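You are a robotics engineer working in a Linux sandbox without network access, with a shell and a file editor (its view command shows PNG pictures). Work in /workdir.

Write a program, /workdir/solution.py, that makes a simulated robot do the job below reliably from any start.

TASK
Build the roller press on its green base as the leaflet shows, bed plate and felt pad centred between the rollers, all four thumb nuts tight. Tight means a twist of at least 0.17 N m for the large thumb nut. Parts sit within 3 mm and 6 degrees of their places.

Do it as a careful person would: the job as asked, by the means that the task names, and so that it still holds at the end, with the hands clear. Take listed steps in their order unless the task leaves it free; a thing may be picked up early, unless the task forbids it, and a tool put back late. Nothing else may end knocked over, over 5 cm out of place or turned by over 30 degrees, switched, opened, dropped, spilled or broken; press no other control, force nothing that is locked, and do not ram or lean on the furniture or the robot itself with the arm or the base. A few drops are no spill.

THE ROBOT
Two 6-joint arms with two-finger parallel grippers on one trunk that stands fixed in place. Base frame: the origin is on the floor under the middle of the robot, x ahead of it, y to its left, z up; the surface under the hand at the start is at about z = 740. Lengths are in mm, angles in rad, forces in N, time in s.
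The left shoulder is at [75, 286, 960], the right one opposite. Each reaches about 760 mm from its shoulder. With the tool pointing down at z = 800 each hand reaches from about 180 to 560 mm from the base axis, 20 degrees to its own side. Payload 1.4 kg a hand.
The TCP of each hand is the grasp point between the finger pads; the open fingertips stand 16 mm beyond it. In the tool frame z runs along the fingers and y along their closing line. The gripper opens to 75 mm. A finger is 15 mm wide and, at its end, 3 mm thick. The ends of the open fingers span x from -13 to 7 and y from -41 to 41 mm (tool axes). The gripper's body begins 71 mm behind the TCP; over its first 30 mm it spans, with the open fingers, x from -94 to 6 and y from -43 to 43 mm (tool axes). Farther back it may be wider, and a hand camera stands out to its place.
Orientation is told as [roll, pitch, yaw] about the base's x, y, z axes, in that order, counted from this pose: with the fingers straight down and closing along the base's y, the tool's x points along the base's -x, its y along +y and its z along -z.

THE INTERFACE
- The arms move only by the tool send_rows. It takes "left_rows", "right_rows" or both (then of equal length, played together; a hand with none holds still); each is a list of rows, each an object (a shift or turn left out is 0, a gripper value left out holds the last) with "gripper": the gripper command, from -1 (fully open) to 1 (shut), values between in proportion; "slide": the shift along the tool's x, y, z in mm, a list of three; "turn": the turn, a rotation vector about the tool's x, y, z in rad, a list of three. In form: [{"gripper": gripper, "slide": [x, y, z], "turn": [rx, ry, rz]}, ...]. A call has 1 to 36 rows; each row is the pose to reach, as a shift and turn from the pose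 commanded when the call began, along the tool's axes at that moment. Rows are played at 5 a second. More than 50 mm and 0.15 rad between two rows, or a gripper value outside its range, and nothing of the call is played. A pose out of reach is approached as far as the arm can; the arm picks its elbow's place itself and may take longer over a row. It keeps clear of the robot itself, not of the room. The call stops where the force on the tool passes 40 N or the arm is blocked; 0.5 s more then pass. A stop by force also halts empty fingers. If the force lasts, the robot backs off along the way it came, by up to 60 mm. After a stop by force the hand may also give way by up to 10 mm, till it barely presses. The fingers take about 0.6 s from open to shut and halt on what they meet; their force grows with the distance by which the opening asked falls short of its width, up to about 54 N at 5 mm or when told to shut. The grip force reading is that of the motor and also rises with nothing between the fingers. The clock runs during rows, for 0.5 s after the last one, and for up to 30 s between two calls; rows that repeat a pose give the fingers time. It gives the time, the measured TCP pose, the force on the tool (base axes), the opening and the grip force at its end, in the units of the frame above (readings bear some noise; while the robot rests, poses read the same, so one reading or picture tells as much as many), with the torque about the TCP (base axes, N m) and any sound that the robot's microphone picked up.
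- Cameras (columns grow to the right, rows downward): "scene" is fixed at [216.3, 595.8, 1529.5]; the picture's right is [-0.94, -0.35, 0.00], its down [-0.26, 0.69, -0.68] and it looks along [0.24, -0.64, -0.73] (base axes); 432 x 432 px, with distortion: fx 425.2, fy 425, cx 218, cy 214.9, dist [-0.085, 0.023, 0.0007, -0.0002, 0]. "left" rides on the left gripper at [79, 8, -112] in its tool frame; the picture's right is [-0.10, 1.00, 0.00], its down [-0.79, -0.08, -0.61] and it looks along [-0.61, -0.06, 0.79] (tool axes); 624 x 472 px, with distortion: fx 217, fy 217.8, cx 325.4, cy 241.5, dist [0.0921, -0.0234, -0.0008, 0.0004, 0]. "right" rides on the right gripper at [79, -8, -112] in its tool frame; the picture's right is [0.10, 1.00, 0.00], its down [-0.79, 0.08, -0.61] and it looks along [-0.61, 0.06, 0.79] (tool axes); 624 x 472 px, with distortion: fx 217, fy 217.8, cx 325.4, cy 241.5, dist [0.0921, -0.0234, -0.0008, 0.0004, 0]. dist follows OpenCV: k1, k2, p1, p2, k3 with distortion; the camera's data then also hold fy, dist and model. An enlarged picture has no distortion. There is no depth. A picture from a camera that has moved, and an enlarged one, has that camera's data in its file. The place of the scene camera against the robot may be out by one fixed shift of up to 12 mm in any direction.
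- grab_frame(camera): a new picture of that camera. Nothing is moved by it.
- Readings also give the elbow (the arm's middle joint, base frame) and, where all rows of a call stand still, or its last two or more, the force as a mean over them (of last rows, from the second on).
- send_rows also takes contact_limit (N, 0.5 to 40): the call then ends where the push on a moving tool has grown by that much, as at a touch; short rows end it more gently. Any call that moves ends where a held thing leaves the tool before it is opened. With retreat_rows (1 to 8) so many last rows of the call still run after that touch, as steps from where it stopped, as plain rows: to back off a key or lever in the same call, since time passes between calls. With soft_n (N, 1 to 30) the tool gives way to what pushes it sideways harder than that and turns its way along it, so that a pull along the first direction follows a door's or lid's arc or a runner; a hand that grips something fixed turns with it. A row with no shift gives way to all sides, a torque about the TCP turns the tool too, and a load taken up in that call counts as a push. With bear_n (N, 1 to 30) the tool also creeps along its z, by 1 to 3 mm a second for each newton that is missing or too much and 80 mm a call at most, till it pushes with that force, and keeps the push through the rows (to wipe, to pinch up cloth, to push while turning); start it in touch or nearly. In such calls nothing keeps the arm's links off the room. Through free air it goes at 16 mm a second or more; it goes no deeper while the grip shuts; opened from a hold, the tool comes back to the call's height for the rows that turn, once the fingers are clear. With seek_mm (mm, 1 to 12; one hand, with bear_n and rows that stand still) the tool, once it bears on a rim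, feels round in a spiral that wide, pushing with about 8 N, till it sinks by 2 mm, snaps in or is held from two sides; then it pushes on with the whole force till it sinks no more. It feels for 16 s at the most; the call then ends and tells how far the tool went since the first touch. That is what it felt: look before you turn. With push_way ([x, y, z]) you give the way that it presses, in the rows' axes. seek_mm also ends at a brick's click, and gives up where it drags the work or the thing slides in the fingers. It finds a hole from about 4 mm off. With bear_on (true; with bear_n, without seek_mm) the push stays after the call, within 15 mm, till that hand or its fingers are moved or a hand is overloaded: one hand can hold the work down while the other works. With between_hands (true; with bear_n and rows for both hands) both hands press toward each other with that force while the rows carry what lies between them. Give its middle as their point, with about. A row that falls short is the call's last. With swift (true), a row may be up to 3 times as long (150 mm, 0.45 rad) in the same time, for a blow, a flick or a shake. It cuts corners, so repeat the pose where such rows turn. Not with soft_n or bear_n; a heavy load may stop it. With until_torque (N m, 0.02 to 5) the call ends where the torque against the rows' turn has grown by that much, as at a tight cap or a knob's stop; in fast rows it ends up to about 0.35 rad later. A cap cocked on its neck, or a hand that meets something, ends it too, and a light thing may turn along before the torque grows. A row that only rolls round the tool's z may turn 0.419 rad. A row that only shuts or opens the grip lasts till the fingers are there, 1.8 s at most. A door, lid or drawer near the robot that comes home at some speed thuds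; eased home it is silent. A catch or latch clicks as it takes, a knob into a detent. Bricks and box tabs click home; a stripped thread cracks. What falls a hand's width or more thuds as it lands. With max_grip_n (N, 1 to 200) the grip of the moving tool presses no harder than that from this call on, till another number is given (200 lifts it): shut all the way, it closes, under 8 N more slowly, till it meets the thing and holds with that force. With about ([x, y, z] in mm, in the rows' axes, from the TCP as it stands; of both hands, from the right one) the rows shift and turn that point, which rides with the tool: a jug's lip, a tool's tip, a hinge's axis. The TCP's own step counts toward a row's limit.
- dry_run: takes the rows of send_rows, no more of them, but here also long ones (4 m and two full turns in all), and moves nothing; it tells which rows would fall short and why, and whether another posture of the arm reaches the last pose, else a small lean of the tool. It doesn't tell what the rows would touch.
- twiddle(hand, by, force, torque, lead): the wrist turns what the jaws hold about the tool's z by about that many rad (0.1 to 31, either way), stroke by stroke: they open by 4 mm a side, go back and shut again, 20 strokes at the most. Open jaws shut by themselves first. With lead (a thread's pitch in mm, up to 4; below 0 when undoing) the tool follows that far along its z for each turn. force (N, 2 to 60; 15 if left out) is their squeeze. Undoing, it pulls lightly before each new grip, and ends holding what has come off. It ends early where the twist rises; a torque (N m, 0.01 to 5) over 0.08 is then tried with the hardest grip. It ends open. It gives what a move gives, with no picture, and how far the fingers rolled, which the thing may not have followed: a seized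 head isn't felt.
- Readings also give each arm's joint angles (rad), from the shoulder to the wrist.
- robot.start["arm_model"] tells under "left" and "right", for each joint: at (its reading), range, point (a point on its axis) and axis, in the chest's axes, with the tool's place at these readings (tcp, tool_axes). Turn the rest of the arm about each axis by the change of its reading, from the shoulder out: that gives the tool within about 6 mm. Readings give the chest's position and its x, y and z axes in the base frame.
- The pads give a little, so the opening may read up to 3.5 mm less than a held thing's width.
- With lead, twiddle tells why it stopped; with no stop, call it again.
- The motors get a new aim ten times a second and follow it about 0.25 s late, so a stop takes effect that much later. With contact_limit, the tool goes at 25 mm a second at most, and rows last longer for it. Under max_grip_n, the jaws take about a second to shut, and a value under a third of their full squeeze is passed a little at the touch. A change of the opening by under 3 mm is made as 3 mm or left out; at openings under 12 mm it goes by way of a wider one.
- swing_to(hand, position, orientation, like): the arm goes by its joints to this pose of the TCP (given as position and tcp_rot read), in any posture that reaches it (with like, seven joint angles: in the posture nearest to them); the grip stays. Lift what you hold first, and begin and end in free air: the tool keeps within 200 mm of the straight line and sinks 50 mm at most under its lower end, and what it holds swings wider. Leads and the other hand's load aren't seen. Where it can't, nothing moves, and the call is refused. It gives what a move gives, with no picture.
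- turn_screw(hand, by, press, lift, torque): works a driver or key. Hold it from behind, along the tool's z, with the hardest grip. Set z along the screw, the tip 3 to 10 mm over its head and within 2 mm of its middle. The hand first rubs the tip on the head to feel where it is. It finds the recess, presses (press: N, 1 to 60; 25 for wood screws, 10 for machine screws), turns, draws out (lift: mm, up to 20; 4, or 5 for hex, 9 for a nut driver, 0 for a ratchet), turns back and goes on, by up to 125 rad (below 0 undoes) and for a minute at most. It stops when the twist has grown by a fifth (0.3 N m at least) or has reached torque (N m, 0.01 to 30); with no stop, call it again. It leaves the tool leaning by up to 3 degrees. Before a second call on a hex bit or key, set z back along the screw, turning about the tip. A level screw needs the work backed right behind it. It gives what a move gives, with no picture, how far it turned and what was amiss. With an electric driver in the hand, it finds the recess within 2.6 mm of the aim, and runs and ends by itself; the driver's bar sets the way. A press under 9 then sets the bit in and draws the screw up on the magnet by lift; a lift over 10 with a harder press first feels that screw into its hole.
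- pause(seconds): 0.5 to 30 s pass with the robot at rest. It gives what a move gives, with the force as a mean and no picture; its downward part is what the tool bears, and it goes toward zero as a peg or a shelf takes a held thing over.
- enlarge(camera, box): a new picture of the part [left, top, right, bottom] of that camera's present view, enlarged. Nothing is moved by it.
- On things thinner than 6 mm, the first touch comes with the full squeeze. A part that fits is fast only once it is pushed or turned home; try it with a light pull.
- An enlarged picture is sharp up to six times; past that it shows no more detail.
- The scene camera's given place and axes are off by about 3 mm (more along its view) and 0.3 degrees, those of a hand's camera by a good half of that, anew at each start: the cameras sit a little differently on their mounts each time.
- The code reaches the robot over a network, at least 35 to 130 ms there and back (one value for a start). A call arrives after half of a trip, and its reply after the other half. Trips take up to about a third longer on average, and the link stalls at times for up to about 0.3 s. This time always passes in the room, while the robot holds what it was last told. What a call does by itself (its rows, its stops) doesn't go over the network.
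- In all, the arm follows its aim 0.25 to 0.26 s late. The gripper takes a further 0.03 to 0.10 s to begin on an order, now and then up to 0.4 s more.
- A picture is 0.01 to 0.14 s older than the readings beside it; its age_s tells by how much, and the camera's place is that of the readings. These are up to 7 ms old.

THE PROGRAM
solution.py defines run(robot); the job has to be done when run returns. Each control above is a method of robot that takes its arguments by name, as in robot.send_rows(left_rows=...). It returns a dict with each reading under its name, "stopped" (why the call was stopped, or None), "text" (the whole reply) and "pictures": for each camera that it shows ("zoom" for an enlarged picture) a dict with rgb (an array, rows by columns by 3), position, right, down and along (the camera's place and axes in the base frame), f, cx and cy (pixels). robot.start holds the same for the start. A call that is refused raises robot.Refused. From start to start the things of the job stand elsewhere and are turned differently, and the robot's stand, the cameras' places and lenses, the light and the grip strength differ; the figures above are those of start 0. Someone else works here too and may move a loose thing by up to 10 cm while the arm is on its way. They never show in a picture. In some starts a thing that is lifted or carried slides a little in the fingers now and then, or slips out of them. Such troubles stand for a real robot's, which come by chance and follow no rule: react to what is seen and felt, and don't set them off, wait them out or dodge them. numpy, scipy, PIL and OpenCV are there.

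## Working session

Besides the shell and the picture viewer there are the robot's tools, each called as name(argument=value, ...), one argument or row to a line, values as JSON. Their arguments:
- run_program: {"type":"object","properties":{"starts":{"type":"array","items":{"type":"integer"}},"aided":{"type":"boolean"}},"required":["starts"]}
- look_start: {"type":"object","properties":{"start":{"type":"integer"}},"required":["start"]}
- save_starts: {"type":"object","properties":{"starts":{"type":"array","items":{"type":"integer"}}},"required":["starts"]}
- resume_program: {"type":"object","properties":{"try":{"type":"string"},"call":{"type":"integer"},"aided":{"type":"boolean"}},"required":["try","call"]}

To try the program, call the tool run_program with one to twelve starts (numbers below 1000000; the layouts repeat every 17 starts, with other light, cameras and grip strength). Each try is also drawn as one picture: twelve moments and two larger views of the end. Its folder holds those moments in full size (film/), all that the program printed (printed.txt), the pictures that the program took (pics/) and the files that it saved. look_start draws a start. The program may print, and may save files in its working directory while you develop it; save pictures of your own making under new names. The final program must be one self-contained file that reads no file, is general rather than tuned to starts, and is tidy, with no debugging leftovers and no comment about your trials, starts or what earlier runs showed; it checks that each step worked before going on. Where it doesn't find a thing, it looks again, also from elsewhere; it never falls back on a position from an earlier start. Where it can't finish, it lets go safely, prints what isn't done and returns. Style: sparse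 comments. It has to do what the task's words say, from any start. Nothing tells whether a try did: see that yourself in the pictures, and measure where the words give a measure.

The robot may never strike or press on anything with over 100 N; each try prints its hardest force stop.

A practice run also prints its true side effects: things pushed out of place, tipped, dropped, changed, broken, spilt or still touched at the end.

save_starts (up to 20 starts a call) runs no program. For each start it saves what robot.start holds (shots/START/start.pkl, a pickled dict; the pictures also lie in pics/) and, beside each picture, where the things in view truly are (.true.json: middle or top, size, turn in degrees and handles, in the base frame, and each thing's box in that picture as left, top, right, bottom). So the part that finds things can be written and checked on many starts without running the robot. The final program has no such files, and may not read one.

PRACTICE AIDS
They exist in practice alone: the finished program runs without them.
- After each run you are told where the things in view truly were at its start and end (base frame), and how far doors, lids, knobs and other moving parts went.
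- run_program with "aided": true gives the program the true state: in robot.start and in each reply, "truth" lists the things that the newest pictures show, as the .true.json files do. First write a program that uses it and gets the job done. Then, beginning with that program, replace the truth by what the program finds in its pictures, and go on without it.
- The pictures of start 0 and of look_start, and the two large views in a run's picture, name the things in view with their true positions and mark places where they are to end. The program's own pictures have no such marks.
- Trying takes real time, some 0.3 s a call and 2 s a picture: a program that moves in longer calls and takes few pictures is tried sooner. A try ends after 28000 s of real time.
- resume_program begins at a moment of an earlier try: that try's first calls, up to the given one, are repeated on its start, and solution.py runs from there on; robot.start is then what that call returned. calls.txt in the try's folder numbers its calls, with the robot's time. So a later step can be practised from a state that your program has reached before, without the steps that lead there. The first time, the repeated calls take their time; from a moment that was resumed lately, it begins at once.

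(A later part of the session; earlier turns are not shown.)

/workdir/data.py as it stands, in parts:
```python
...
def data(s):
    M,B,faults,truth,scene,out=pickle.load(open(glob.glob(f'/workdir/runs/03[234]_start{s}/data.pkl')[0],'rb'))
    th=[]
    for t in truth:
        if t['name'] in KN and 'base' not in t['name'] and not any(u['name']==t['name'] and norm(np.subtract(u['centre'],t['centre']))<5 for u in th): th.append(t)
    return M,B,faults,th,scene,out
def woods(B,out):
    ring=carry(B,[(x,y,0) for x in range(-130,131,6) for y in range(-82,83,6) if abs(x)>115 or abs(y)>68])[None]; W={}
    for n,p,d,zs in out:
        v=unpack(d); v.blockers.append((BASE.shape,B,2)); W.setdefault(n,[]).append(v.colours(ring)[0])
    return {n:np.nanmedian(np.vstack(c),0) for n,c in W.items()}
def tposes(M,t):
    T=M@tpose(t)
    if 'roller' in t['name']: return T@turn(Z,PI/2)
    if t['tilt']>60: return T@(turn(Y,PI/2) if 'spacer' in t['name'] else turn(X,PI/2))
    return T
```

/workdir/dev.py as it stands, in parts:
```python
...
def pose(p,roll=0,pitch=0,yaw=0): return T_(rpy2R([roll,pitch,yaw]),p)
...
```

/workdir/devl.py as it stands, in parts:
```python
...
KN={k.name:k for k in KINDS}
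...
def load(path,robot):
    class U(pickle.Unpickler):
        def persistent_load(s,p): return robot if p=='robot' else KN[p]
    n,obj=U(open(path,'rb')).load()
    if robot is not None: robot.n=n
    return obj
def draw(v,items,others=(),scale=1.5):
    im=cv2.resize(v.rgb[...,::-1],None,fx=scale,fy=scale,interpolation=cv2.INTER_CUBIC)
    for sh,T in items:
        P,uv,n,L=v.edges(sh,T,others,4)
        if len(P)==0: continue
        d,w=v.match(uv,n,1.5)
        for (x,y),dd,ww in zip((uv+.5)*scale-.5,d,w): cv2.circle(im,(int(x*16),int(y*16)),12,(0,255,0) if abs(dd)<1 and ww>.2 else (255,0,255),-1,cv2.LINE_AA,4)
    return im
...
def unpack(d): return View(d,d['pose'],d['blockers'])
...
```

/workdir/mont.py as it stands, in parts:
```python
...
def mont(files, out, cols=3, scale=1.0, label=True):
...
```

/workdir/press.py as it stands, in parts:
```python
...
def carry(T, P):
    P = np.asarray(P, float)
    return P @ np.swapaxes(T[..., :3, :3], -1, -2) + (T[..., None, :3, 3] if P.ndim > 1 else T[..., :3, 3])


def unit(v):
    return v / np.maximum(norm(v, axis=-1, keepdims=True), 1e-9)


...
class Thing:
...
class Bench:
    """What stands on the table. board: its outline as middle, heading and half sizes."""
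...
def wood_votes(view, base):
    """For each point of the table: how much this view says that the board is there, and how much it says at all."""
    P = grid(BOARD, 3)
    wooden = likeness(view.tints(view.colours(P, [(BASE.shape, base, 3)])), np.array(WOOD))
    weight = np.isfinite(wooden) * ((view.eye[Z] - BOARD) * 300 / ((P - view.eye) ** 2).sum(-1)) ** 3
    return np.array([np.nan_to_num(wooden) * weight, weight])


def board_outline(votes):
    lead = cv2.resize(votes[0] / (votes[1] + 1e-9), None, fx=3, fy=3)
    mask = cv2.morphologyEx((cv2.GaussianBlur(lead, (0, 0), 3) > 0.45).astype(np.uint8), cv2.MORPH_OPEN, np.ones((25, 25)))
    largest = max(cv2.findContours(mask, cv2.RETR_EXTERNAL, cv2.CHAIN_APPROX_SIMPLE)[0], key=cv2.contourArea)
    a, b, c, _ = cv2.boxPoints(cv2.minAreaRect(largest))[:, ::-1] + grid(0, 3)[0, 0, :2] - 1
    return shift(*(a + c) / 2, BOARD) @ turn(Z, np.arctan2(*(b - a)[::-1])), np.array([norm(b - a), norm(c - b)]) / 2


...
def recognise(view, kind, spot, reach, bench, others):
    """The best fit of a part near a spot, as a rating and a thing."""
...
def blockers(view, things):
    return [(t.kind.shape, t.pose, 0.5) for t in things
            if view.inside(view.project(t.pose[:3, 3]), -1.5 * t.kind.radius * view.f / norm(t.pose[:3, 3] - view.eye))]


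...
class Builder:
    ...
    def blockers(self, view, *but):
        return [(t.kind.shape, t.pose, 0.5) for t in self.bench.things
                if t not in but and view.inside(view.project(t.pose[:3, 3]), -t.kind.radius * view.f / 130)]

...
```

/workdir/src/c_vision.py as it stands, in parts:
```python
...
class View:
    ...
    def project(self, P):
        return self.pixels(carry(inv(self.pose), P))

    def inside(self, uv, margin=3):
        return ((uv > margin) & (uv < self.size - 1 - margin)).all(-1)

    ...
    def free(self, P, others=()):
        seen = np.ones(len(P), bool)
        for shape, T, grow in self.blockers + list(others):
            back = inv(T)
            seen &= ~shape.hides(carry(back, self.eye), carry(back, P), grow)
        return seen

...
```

```bash
cd /workdir; cat devl.py data.py d3.py solution.py lg off.py s5.py mont.py; ls runs | tail -30
```

```text
import sys,time,pickle,io,os
sys.path.insert(0,'/workdir')
from press import *
import press
np.set_printoptions(precision=3,suppress=True,linewidth=200)
def log(*a):
    with open('log.txt','a') as f: print(*a,file=f)
class Counter:
    def __init__(s,r,n=0): s.r=r; s.n=n; s.start=r.start; s.Refused=r.Refused; s.truth=r.start.get('truth'); s.last=r.start
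    def __getattr__(s,k):
        f=getattr(s.r,k)
        def g(**kw):
            s.n+=1; o=f(**kw); s.last=o
            if o.get('truth'): s.truth=o['truth']
            return o
        return g
KN={k.name:k for k in KINDS}
def save(name,robot,obj):
    class P(pickle.Pickler):
        def persistent_id(s,o):
            if isinstance(o,Counter): return 'robot'
            if isinstance(o,Kind) and KN.get(o.name) is o: return o.name
    with open(name+'.ck','wb') as f: P(f).dump((robot.n,obj))
    log('CHECKPOINT',name,'call',robot.n)
def load(path,robot):
    class U(pickle.Unpickler):
        def persistent_load(s,p): return robot if p=='robot' else KN[p]
    n,obj=U(open(path,'rb')).load()
    if robot is not None: robot.n=n
    return obj
def draw(v,items,others=(),scale=1.5):
    im=cv2.resize(v.rgb[...,::-1],None,fx=scale,fy=scale,interpolation=cv2.INTER_CUBIC)
    for sh,T in items:
        P,uv,n,L=v.edges(sh,T,others,4)
        if len(P)==0: continue
        d,w=v.match(uv,n,1.5)
        for (x,y),dd,ww in zip((uv+.5)*scale-.5,d,w): cv2.circle(im,(int(x*16),int(y*16)),12,(0,255,0) if abs(dd)<1 and ww>.2 else (255,0,255),-1,cv2.LINE_AA,4)
    return im
def pack(v): return dict(rgb=v.rgb,f=v.f,cx=v.centre[0],cy=v.centre[1],pose=v.pose,blockers=v.blockers)
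def unpack(d): return View(d,d['pose'],d['blockers'])
def tpose(t): return shift(*t['centre'])@turn(Z,np.radians(t['yaw']))
def down(p,yaw=0,pitch=0,roll=0): return shift(*p)@turn(Z,yaw)@turn(Y,-pitch)@turn(X,roll)@DOWN
def park(a): return a.solve(down([270,440*a.side,1010],0.5*a.side,0.3))
def safe(a,q,zmin=905):
    path=np.linspace(a.aim,q,12); ok=carry(a.tool(path),HAND_CORNERS)[...,Z].min(1)
    if ok.min()>min(zmin,ok[0]-1,ok[-1]-1): return [q]
    m=(a.aim+q)/2; m[1]-=.25; return [m,q]
def over(a,q,things): return a.route(q,things)
def calib(robot,n=8):
    arms=[Arm(robot,h) for h in ('left','right')]
    t=[t for t in robot.start['truth'] if 'base' in t['name']][0]; B=tpose(t)@shift(0,0,-59)
    for a in arms: a.swing(park(a))
    sights=[]; views=[]
    for a in arms:
        for k,q in enumerate(calibration_poses(a,B,n)):
            a.glide(safe(a,q),hold=3); wide=k<2
            v=a.look(carry(B,BASE_CORNERS),margin=40 if wide else 12); t0=time.process_time()
            c=sweep(v,BASE.shape,B,(0.22 if k==0 else 0.15 if k<3 else 0.07)*v.f,.2 if wide else .04,keep=6 if wide else 3)
            f=max((Fit([v],BASE.shape,U) for U in c),key=lambda f:f.score)
            views.append((pack(v),f.pose,a.name,a.q,a.way,a.log[-1]))
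            if f.score>.62: sights.append(sight(a,v,f)); B,r=calibrate(arms,B,sights)
        a.glide(safe(a,park(a)))
    log('res',r.round(1)); log(B[:3,3],heading(B))
    return arms,B,sights,views
def viewposes(a,P,things,dist=(170,240),slant=(0,.9),n=4000,seed=1,elbow=.9):
    rng=np.random.default_rng(seed)
    spot=turn(Y,rng.uniform(-.3,.3,n))@turn(X,rng.uniform(.2,.6,n))
    eye=turn(Z,rng.uniform(-PI,PI,n))@turn(Y,rng.uniform(*slant,n))@shift(0,0,rng.uniform(*dist,n))@turn(X,PI)@turn(Z,rng.uniform(-PI,PI,n))
    T=shift(*P)@eye@inv(spot)@inv(a.mount); q,c=a.solve(T),carry(T,HAND_CORNERS)
    ok=np.flatnonzero(a.allows(q,.12)&(T[:,2,2]<-.4)&(q[:,2]>elbow))
    ok=ok[clearance(T[ok],75,things)>25]
    return q[ok],unit(eye[ok,:3,3])
def truthmap(robot,B):
    t=[t for t in robot.start['truth'] if 'base' in t['name']][0]; return B@inv(tpose(t)@shift(0,0,-59))
def truththings(truth,M): return [Thing(KN[t['name']],M@tpose(t)@shift(0,0,-59*('base' in t['name']))@turn(X,PI/2*(t['tilt']>60))) for t in truth if t['name'] in KN]
def cube(P,r): return np.array(P)+r*np.array(list(itertools.product((1,-1),repeat=3)))

def err(a,T): return to_vector(a.tool())[:3]-T[:3,3], np.degrees(to_vector(inv(T)@a.tool())[3:])
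def tr(robot,name):
    robot.grab_frame(camera='scene'); return [(t['centre'],t['yaw'],t['tilt']) for t in robot.truth if name in t['name']]
def fix(arms):
    for a in arms:
        for k,v in dict(load=0.,load_at=np.zeros(3),unsure=False,held=None).items():
            if not hasattr(a,k): setattr(a,k,v)
_n=[0]
def _show(view,kind,fit,others,tag):
    os.makedirs('dbg',exist_ok=True); _n[0]+=1; im=draw(view,[(kind.shape,fit.pose)],others,1)
    cv2.putText(im,'%d %s %s %.2f'%(_n[0],tag,kind.name,fit.score),(3,16),0,.6,(0,255,255),1); cv2.imwrite('dbg/%03d.jpg'%_n[0],im)
    pickle.dump((pack(view),kind.name,fit.pose,others,tag),open('dbg/%03d.pkl'%_n[0],'wb'))
def _check(b,arm,part,tag):
    r=b.robot; r.grab_frame(camera=arm.name)
    if not r.truth: return
    B=[t for t in r.truth if 'base' in t['name']]
    if not B: return
    B=tpose(B[0])@shift(0,0,-59)
    for t in r.truth:
        p=carry(inv(B),t['centre'])
        if t['name']==part.kind.name and abs(p[0])<100 and abs(p[1])<70: log('  TRUTH',tag,p.round(1),t['yaw']-round(np.degrees(heading(B))),t['tilt'])
press.show=_show; press.check=_check
def desc(moves):
    o=[]
    for arm,s0,i0,s1,i1 in moves:
        f=lambda s,i:'%.0f°/%.2f'%(np.degrees(np.arccos(-s.tools[i][2,2])),arm.solve(s.tools[i])[2])
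        o.append('%s w%.0f %s>%s%s'%(arm.name[0],s0.widths[i0],f(s0,i0),f(s1,i1),' d%d'%s1.drop if s1.drop else ''))
    return '; '.join(o)
def retruth(robot,b,part):
    for a in b.arms:
        if a.held: a.held,a.load=None,0.
    if part not in b.bench.things: b.bench.things.append(part)
    for a in b.arms: b.park(a)
    robot.grab_frame(camera='scene'); t=[t for t in robot.truth if 'base' in t['name']][0]; M=b.base.pose@inv(tpose(t)@shift(0,0,-59))
    c=[x for x in truththings(robot.truth,M) if x.kind is part.kind]
    if 'roller' in part.kind.name: c[0].pose=c[0].pose@turn(Z,PI/2)
    part.pose=min(c,key=lambda x:norm(x.pose[:3,3]-part.pose[:3,3])).pose; log('RETRUTH',part.pose[:3,3])
def steps(robot,b,first,last):
    for k in range(first,last):
      for attempt in range(3):
        kind,seat=STEPS[k]; log('STEP',k,kind.name,max(a.reply['clock'] for a in b.arms)); 
        loose=[t for t in b.bench.things if t.kind is kind and norm(carry(inv(b.base.pose),t.pose[:3,3])[:2]/[100,60])>1]
        c,m,part=min((plan(b.arms,b.bench,p,seat_stops(b.arms,b.bench,p,b.base.pose,seat))+(p,) for p in loose[:2]),key=lambda x:x[0]); log('%.1f'%c,desc(m))
        try:
            for arm,s0,i0,s1,i1 in m:
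                b.pick(arm,part,s0,i0)
                (b.put if s1.drop is None else b.mount)(arm,part,s1,i1)
            break
        except Trouble as e:
            log('TROUBLE',e)
            if 'free way' in str(e): save('fail',robot,b); raise
            retruth(robot,b,part)
      save('s%d'%(k+1),robot,b)
from devl import *
import glob
press.show=lambda *a:0; press.note=lambda *a:0
def data(s):
    M,B,faults,truth,scene,out=pickle.load(open(glob.glob(f'/workdir/runs/03[234]_start{s}/data.pkl')[0],'rb'))
    th=[]
    for t in truth:
        if t['name'] in KN and 'base' not in t['name'] and not any(u['name']==t['name'] and norm(np.subtract(u['centre'],t['centre']))<5 for u in th): th.append(t)
    return M,B,faults,th,scene,out
def woods(B,out):
    ring=carry(B,[(x,y,0) for x in range(-130,131,6) for y in range(-82,83,6) if abs(x)>115 or abs(y)>68])[None]; W={}
    for n,p,d,zs in out:
        v=unpack(d); v.blockers.append((BASE.shape,B,2)); W.setdefault(n,[]).append(v.colours(ring)[0])
    return {n:np.nanmedian(np.vstack(c),0) for n,c in W.items()}
def tposes(M,t):
    T=M@tpose(t)
    if 'roller' in t['name']: return T@turn(Z,PI/2)
    if t['tilt']>60: return T@(turn(Y,PI/2) if 'spacer' in t['name'] else turn(X,PI/2))
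    return T
from data import *
import warnings; warnings.simplefilter('ignore')
if '-v' in sys.argv: press.note=print
def detect(s):
    M,B,faults,th,scene,out=data(s); W=woods(B,out); views=[]
    for n,p,d,zs in out:
        v=unpack(d); v.wood=W[n]; views.append(v)
    t0=time.time(); board,half=board_outline(sum(wood_votes(v,B) for v in views))
    bench=Bench([Thing(BASE,B,True)],board,half); wanted=[k for k,_ in STEPS]; n=[0]
    for v,o in zip(views,out):
        def look(P):
            n[0]+=1; c=P.mean(0); z=[d for t,d in o[3] if norm(carry(M,t['centre'])[:2]-c[:2])<22]
            d=dict(z[0] if z else o[2]); k=min(2.2*norm(c-v.eye)/d['f'],1 if z else 3)
            if not z:
                uv=v.project(c); lo=np.clip(uv-[312/k,236/k],0,None).astype(int); d['rgb']=d['rgb'][lo[1]:lo[1]+int(472/k),lo[0]:lo[0]+int(624/k)]; d['cx']-=lo[0]; d['cy']-=lo[1]
            d.update(rgb=cv2.resize(d['rgb'],None,fx=k,fy=k,interpolation=cv2.INTER_AREA if k<1 else cv2.INTER_CUBIC),f=d['f']*k,cx=(d['cx']+.5)*k-.5,cy=(d['cy']+.5)*k-.5)
            w=unpack(d); w.wood=v.wood; return w
        scan(v,look,bench,wanted)
    bad=[]
    for t in bench.things[1:]:
        c=[x for x in th if x['name']==t.kind.name]; x=min(c,key=lambda x:norm(carry(M,x['centre'])-t.pose[:3,3])); e=t.pose[:3,3]-carry(M,x['centre'])
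        tilt=np.degrees(np.arccos(min(1,abs(t.pose[2,2]))))
        if t.kind is NUT and norm(e)>20: e*=0; x=dict(tilt=0)
        if norm(e)>8 or (abs(tilt-x['tilt'])>7 and 'roller' not in t.kind.name) or t.rating<.62 or t.pose[2,2]<-.5: bad.append('%s%s e%s tilt%.0f/%.0f r%.2f'%(t.kind.name[:9],t.pose[:2,3].round(),e.round(),tilt,x['tilt'],t.rating))
    print(s,half.round(),'looks',n[0],'%.0fs'%(time.time()-t0),'MISSING'*bool(wanted),[k.name for k in wanted],*bad,flush=True)
    return bench,faults
if __name__=='__main__':
    for s in [int(a) for a in sys.argv[1:] if a!='-v']:
        bench,faults=detect(s)
        class R: n=0
        os.chdir('/workdir/tmp'); save('bench%d'%s,R,(bench,faults))
import sys; sys.path.insert(0,'/workdir')
from devl import *
def run(robot):
    robot=Counter(robot); b=Builder(robot)
    for a in b.arms: a.swing(a.parked())
    sc=robot.grab_frame(camera='scene'); truth=list(robot.truth)+list(robot.start['truth']); scene=pack(scene_view(robot))
    b.find_base(); log('base',b.base.pose[:3,3],heading(b.base.pose))
    b.calibrate(); log('base',b.base.pose[:3,3],heading(b.base.pose),b.arms[1].reply['clock'])
    M=truthmap(robot,b.base.pose)
    if M[0,0]<0: b.base.pose=b.base.pose@turn(Z,PI); M=truthmap(robot,b.base.pose)
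    x0,y0=b.base.pose[:2,3]; out=[]; done={}
    for a in b.arms[::-1]:
        for p in [(x0+60,y0+100*a.side),(x0-130,y0+100*a.side),(x0-130,y0+320*a.side),(x0+40,y0+320*a.side)]:
            qs=a.vantages([*p,BOARD],b.bench,370); log(p,len(qs))
            if not len(qs): continue
            b.travel(a,qs[0]); v=a.look(); robot.grab_frame(camera=a.name); zs=[]; truth+=robot.truth
            for t in robot.truth:
                c=carry(M,t['centre']); key=(t['name'],round(c[0]/9),round(c[1]/9))
                if t['name'] in KN and 'base' not in t['name'] and norm(c[:2]-p)<190 and done.get(key,0)<2:
                    done[key]=done.get(key,0)+1; z=a.look(cube(c,KN[t['name']].radius+12),most=5); zs.append((t,pack(z)))
            out.append((a.name,p,pack(v),zs))
    pickle.dump((M,b.base.pose,[a.faults for a in b.arms],truth,scene,out),open('data.pkl','wb')); log('end',a.reply['clock'])
#!/bin/sh
cat $(ls -d /workdir/runs/* | tail -1)/log.txt | sed 's/array//g; s/  */ /g; s/\[ /[/g; s/ \]/]/g'
from devl import *
import json,glob
def layout(s):
    seen={}
    for f in sorted(glob.glob(f'/workdir/shots/{s}/pics/*.true.json')):
        for t in json.load(open(f))['things']: seen[(t['name'],tuple(round(c) for c in t['centre']))]=t
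    th=[]
    for t in seen.values():
        if t['name'] not in KN: continue
        T=tpose(t)@shift(0,0,-59*('base' in t['name']))
        if t['tilt']>60: T=T@(turn(X,PI/2) if 'spacer' not in t['name'] else turn(Y,PI/2))
        if 'roller' in t['name']: T=T@turn(Z,PI/2)
        if 'nut' not in t['name']: th.append(Thing(KN[t['name']],T))
    p=[t for t in th if t.kind is PLATE][0].pose[:3,3]; x0,y0=p[0]-65,p[1]+265
    for y in (87,29,-29,-87): th.append(Thing(NUT,shift(x0-150,y0+y,756)))
    class R: start=pickle.load(open(f'/workdir/shots/{s}/start.pkl','rb'))
    arms=[Arm(R,h) for h in ('left','right')]
    return arms,Bench(th,shift(x0-45,y0+10,749),np.array([167,425.]))
def desc(moves):
    o=[]
    for arm,s0,i0,s1,i1 in moves:
        f=lambda s,i:'%.0f°/%.2f'%(np.degrees(np.arccos(-s.tools[i][2,2])),arm.solve(s.tools[i])[2])
        o.append('%s w%.0f %s>%s%s'%(arm.name[0],s0.widths[i0],f(s0,i0),f(s1,i1),' d%d'%s1.drop if s1.drop else ''))
    return '; '.join(o)
from off import *
for s in range(17):
    arms,bench=layout(s); o=[]
    B=[t for t in bench.things if t.kind is BASE][0]
    for p in bench.things:
        if p.kind is BASE: continue
        st=Stop(arms,bench,p,p.pose); risks=np.tile(p.kind.risks,2)
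        while True:
            c=st.best()+risks; a,g=divmod(c.argmin(),len(p.kind.grasps)); i=st.choose(a,g)
            if c.min()>=NEVER or st.openings[i]: break
            st.check(risks)
        r=min(norm(p.pose[:2,3]-x.foot[:2,3]) for x in arms)
        if c.min()>4: o.append('%s(%.0f,%.0f,%.0f y%.0f r%.0f) %s'%(p.kind.name.split()[0 if p.kind in(BLACK,BRASS,RED,DRIVE,PLAIN) else -1],*p.pose[:3,3],np.degrees(heading(p.pose)),r,'NEVER' if c.min()>=NEVER else '%.1f w%.0f e%.2f'%(c.min(),st.widths[i],arms[a].solve(st.tools[i])[2])))
    print(s,B.pose[:2,3],len(bench.things),'; '.join(o))
import sys, cv2, numpy as np
def mont(files, out, cols=3, scale=1.0, label=True):
    ims=[cv2.imread(f) if isinstance(f,str) else f for f in files]
    h=max(i.shape[0] for i in ims); w=max(i.shape[1] for i in ims)
    rows=(len(ims)+cols-1)//cols
    M=np.zeros((rows*h,cols*w,3),np.uint8)
    for k,i in enumerate(ims):
        r,c=divmod(k,cols); M[r*h:r*h+i.shape[0],c*w:c*w+i.shape[1]]=i
        if label and isinstance(files[k],str):
            cv2.putText(M,'/'.join(files[k].split('/')[-3::2]),(c*w+3,r*h+14),0,0.45,(0,255,255),1)
    if scale!=1: M=cv2.resize(M,None,fx=scale,fy=scale,interpolation=cv2.INTER_AREA if scale<1 else cv2.INTER_CUBIC)
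    cv2.imwrite(out,M)
if __name__=='__main__':
    out=sys.argv[1]; cols=int(sys.argv[2]); scale=float(sys.argv[3])
    mont(sys.argv[4:],out,cols,scale)
019_start8
020_start8
021_start8
022_start8
023_start8
024_start8
025_start8
026_start8
027_start8
028_start8
029_start8
030_start8
031_start8
032_start6
033_start0
033_start1
033_start10
033_start11
033_start12
033_start2
033_start3
033_start4
033_start5
033_start7
033_start8
033_start9
034_start13
034_start14
034_start15
034_start16
```

```bash
cd /workdir; cat > v1.py <<'E'
from data import *
from mont import mont
s=int(sys.argv[1]); M,B,faults,th,scene,out=data(s)
for t in th: print(t['name'],carry(M,t['centre']).round(),t['yaw'],t['tilt'])
mont([o[2]['rgb'][...,::-1] for o in out]+[scene['rgb'][...,::-1]],'tmp/a.png',3,0.85)
E
python v1.py 0; (python d3.py -v 0 > tmp/d0.txt; cat tmp/d0.txt)
```

```text
black saddle [326.  48. 747.] 87.0 90
brass saddle [390. 284. 759.] -90.0 0
red bar [ 396. -186.  754.] -90.0 0
black saddle [329. 273. 762.] 20.0 10
brass saddle [421. 290. 759.] -90.0 0
red bar [ 466. -163.  754.] 89.0 0
drive roller [566. 183. 773.] -90.0 3
press bed plate [ 622. -268.  761.] -90.0 0
hard felt pad [ 530. -244.  759.] -90.0 0
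plain steel roller [565. 276. 773.] -90.0 4
white spacer [ 503. -380.  761.] 40.0 0
white spacer [ 445. -413.  752.] -41.0 0
white spacer [ 471. -374.  761.] 165.0 0
white spacer [ 684. -309.  752.] -172.0 0
large thumb nut [402.  93. 756.] 170.0 0
large thumb nut [403.  24. 756.] -90.0 0
large thumb nut [416. -42. 756.] 148.0 0
large thumb nut [405. -92. 756.] -90.0 0
  blob [ 533. -247.] 138 ['white s', 'drive r', 'plain s', 'press b', 'hard fe'] 0.90 hard felt pad
  blob [626. 195.] 81 ['black s', 'white s', 'drive r', 'plain s'] 0.47 white spacer
  blob [ 396. -188.] 80 ['red bar'] 0.79 red bar
  blob [516. 177.] 47 ['white s'] 0.63 white spacer
  blob [402.  95.] 39 ['large t'] 0.62 large thumb nut
  blob [405.  25.] 37 ['large t'] 0.59 large thumb nut
  blob [406. -95.] 36 ['large t'] 0.77 large thumb nut
  blob [332.  58.] 57 ['black s'] 0.29 black saddle
  blob [ 623. -235.] 179 ['drive r', 'plain s', 'press b'] 0.34 plain steel roller
  blob [ 467. -164.] 81 ['red bar'] 0.48 red bar
  blob [ 303. -204.] 174 ['black s', 'brass s', 'red bar', 'drive r', 'plain s', 'press b'] 0.55 press bed plate
  blob [ 468. -163.] 83 ['red bar'] 0.93 red bar
  blob [418. -44.] 39 ['large t'] 0.48 large thumb nut
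  blob [299.  83.] 169 ['black s', 'drive r', 'plain s', 'press b'] 0.82 black saddle
  blob [ 302. -394.] 17 ['white s'] 0.04 white spacer
  blob [ 300. -326.] 20 ['white s'] 0.28 white spacer
  blob [ 303. -147.] 318 ['drive r', 'press b'] 0.55 press bed plate
  blob [ 628. -256.] 217 ['drive r', 'plain s', 'press b'] 0.95 press bed plate
  blob [ 508. -383.] 24 ['white s'] 0.92 white spacer
  blob [371. -10.] 24 ['white s'] 0.32 white spacer
  blob [ 474. -376.] 22 ['white s'] 0.88 white spacer
  blob [ 448. -414.] 24 ['white s'] 0.87 white spacer
  blob [ 305. -340.] 220 ['black s', 'drive r', 'plain s'] 0.20 black saddle
  blob [ 305. -354.] 181 ['black s', 'drive r', 'plain s'] 0.20 black saddle
  blob [594. 186.] 124 ['black s', 'drive r', 'plain s'] 0.33 plain steel roller
  blob [297.  47.] 167 ['black s', 'brass s', 'plain s'] 0.49 brass saddle
  blob [417. -45.] 35 ['large t'] 0.67 large thumb nut
  blob [306. 235.] 183 ['black s', 'drive r', 'plain s'] 0.23 plain steel roller
  blob [299.  70.] 117 ['black s', 'drive r', 'plain s'] 0.16 drive roller
  blob [299. -99.] 97 ['brass s'] 0.21 brass saddle
  blob [609. 179.] 150 ['black s', 'drive r', 'plain s'] 0.35 plain steel roller
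  blob [573. 270.] 116 ['black s', 'brass s', 'drive r', 'plain s'] 0.77 plain steel roller
  blob [390. 286.] 86 ['brass s'] 0.87 brass saddle
  blob [419. 289.] 87 ['brass s'] 1.00 brass saddle
  blob [307. 315.] 229 ['black s', 'drive r'] 0.42 black saddle
  blob [586. 181.] 126 ['black s', 'drive r'] 0.39 drive roller
  blob [305. 274.] 146 ['black s', 'drive r'] 0.22 black saddle
0 [401. 161.] looks 37 29s MISSING ['black saddle', 'drive roller'] white spa[517. 178.] e[-167.  487.    4.] tilt90/0 r0.63 large thu[405.  92.] e[ 3. -1.  0.] tilt0/0 r0.62 large thu[406.  23.] e[ 2. -1.  0.] tilt0/0 r0.59 press bed[ 629. -265.] e[ 7.  2. -8.] tilt3/0 r0.95 brass sad[390. 286.] e[-0.  1.  0.] tilt2/0 r0.87 brass sad[422. 291.] e[1. 1. 1.] tilt1/0 r1.00
```

View /workdir/tmp/a.png

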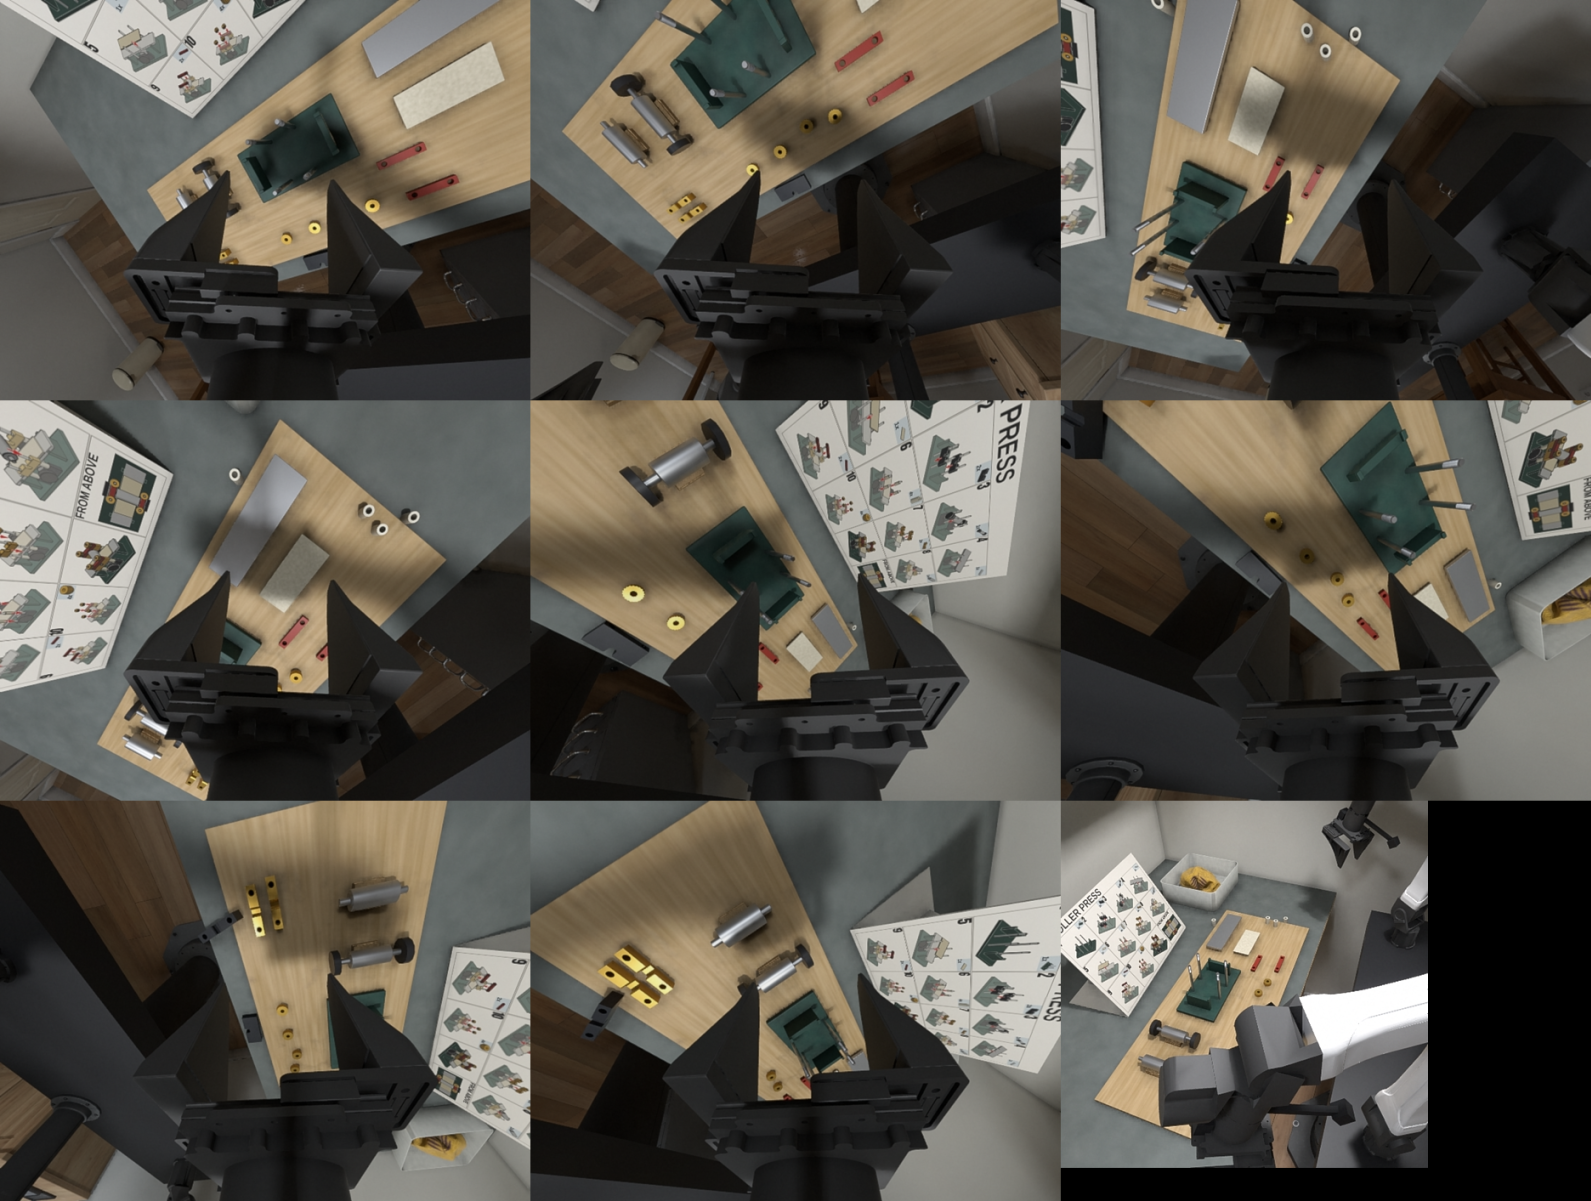

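```bash
cd /workdir; cat > d4.py <<'E'
from data import *
from mont import mont
import warnings; warnings.simplefilter('ignore')
def scaled(d,c,px):
    d=dict(d); k=min(px*norm(c-d['pose'][:3,3])/d['f'],1)
    d.update(rgb=cv2.resize(d['rgb'],None,fx=k,fy=k,interpolation=cv2.INTER_AREA),f=d['f']*k,cx=(d['cx']+.5)*k-.5,cy=(d['cy']+.5)*k-.5)
    return unpack(d)
def setup(s):
    M,B,faults,th,scene,out=data(s); W=woods(B,out); views=[]
    for n,p,d,zs in out:
        v=unpack(d); v.wood=W[n]; views.append(v)
    f='tmp/board%d.pkl'%s
    if not os.path.exists(f): pickle.dump(board_outline(sum(wood_votes(v,B) for v in views)),open(f,'wb'))
    return M,B,th,out,views,Bench([Thing(BASE,B,True)],*pickle.load(open(f,'rb')))
if __name__=='__main__':
  name=sys.argv[1]; ims=[]; rng=np.random.default_rng(0); R=[]; t0=time.time()
  for s in [int(a) for a in sys.argv[2:]] or range(17):
    M,B,th,out,views,bench=setup(s)
    for v,o in zip(views,out):
        for t,d in o[3]:
            if name not in t['name']: continue
            kind=KN[t['name']]; c=carry(M,t['centre']); w=scaled(d,c,2.2); w.wood=v.wood; others=blockers(w,bench.things)
            P=carry(tposes(M,t),kind.corners*1.1)
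            if not (w.free(P,others)&w.inside(w.project(P))).all(): continue
            r,th_=recognise(w,kind,c+np.r_[rng.uniform(-8,8,2),0],18,bench,others); R.append(r)
            if th_ is None: print(s,'none'); continue
            e=th_.pose[:3,3]-c; tilt=np.degrees(np.arccos(np.clip(th_.pose[2,2],-1,1))); tl=min(tilt,180-tilt) if len(kind.twins)>2 else tilt
            if kind in (DRIVE,PLAIN): tl=np.degrees(np.arcsin(abs(th_.pose[2,0]))); t=dict(t,tilt=0)
            if r<.72 or norm(e)>7 or abs(tl-t['tilt'])>6:
                print(len(ims),s,'%.2f'%r,e.round(),'%.0f/%.0f'%(tl,t['tilt']),'slant %.0f'%np.degrees(np.arccos(unit(w.eye-c)[2])))
                im=draw(w,[(kind.shape,th_.pose)],others,400/w.size[0]); cv2.putText(im,str(len(ims)),(3,16),0,.6,(0,255,255),1); ims.append(im)
  print(len(R),np.percentile(R,[0,10,50]).round(2),'%.0fs'%(time.time()-t0))
  if ims: mont(ims[:20],'tmp/a_%s.png'%name,4)
E
export OMP_NUM_THREADS=1; (python d4.py plate > tmp/o1.txt; python d4.py black >> tmp/o1.txt) & (python d4.py brass > tmp/o2.txt; python d4.py roller >> tmp/o2.txt); wait; cat tmp/o1.txt tmp/o2.txt
```

```text
0 0 0.86 [ 3. -2. -8.] 6/0 slant 11
1 2 0.72 [  3.  -2. -12.] 8/0 slant 16
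2 16 0.79 [  1.  -2. -10.] 8/0 slant 17
9 [0.72 0.78 0.89] 22s
0 1 0.98 [ 2. -1. -0.] 179/0 slant 23
1 2 0.83 [ 1.  1. -0.] 180/0 slant 10
2 2 0.85 [ 1.  0. -1.] 180/0 slant 12
3 2 0.84 [ 1.  1. -0.] 180/0 slant 24
4 3 0.76 [-1. -2. -0.] 180/0 slant 18
5 4 0.74 [1. 0. 0.] 167/13 slant 23
6 4 0.90 [ 0. -0. -0.] 178/0 slant 21
7 5 0.83 [-0.  1. -0.] 180/0 slant 22
8 7 0.99 [1. 4. 1.] 179/0 slant 17
9 8 0.79 [-1.  1. -0.] 169/11 slant 16
10 10 0.75 [ 1. -0. -0.] 169/11 slant 18
11 15 0.68 [ 2. -2.  0.] 90/90 slant 18
35 [0.68 0.75 0.83] 30s
0 0 0.86 [-0.  1.  0.] 178/0 slant 8
1 0 0.99 [1. 1. 1.] 179/0 slant 4
2 1 0.94 [ 2. -0.  0.] 179/0 slant 6
3 2 0.86 [1. 2. 0.] 177/0 slant 6
4 3 0.77 [-2. -1.  0.] 179/0 slant 6
5 6 0.85 [1. 1. 0.] 178/0 slant 8
6 6 0.88 [1. 2. 0.] 177/0 slant 6
7 7 0.91 [1. 3. 1.] 178/0 slant 7
8 8 0.68 [-0.  1.  0.] 1/0 slant 8
9 11 0.65 [1. 1. 1.] 2/0 slant 12
10 11 0.97 [1. 1. 0.] 180/0 slant 5
11 12 0.82 [1. 2. 0.] 179/0 slant 10
12 12 0.95 [1. 2. 0.] 179/0 slant 6
13 14 0.94 [0. 3. 1.] 180/0 slant 2
45 [0.65 0.77 0.86] 27s
0 0 0.69 [ 0. -0. -1.] 0/0 slant 13
1 3 0.63 [-1.  0.  1.] 1/0 slant 25
2 11 0.68 [ 1.  1. -1.] 1/0 slant 22
3 14 0.71 [1. 3. 0.] 0/0 slant 26
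4 15 0.68 [-0. -0. -1.] 1/0 slant 7
5 15 0.61 [ 0.  1. -0.] 0/0 slant 26
26 [0.61 0.68 0.76] 8s
```

```bash
cd /workdir; python mont.py tmp/a.png 1 1.0 tmp/a_plate.png; python -c "
import cv2,numpy as np
a=[cv2.imread('tmp/a_%s.png'%n) for n in ('plate','black','roller')]
a=[a[0],a[1][:606],a[2][:303]]
cv2.imwrite('tmp/a.png',np.vstack(a))"
```

```text
(no output)
```

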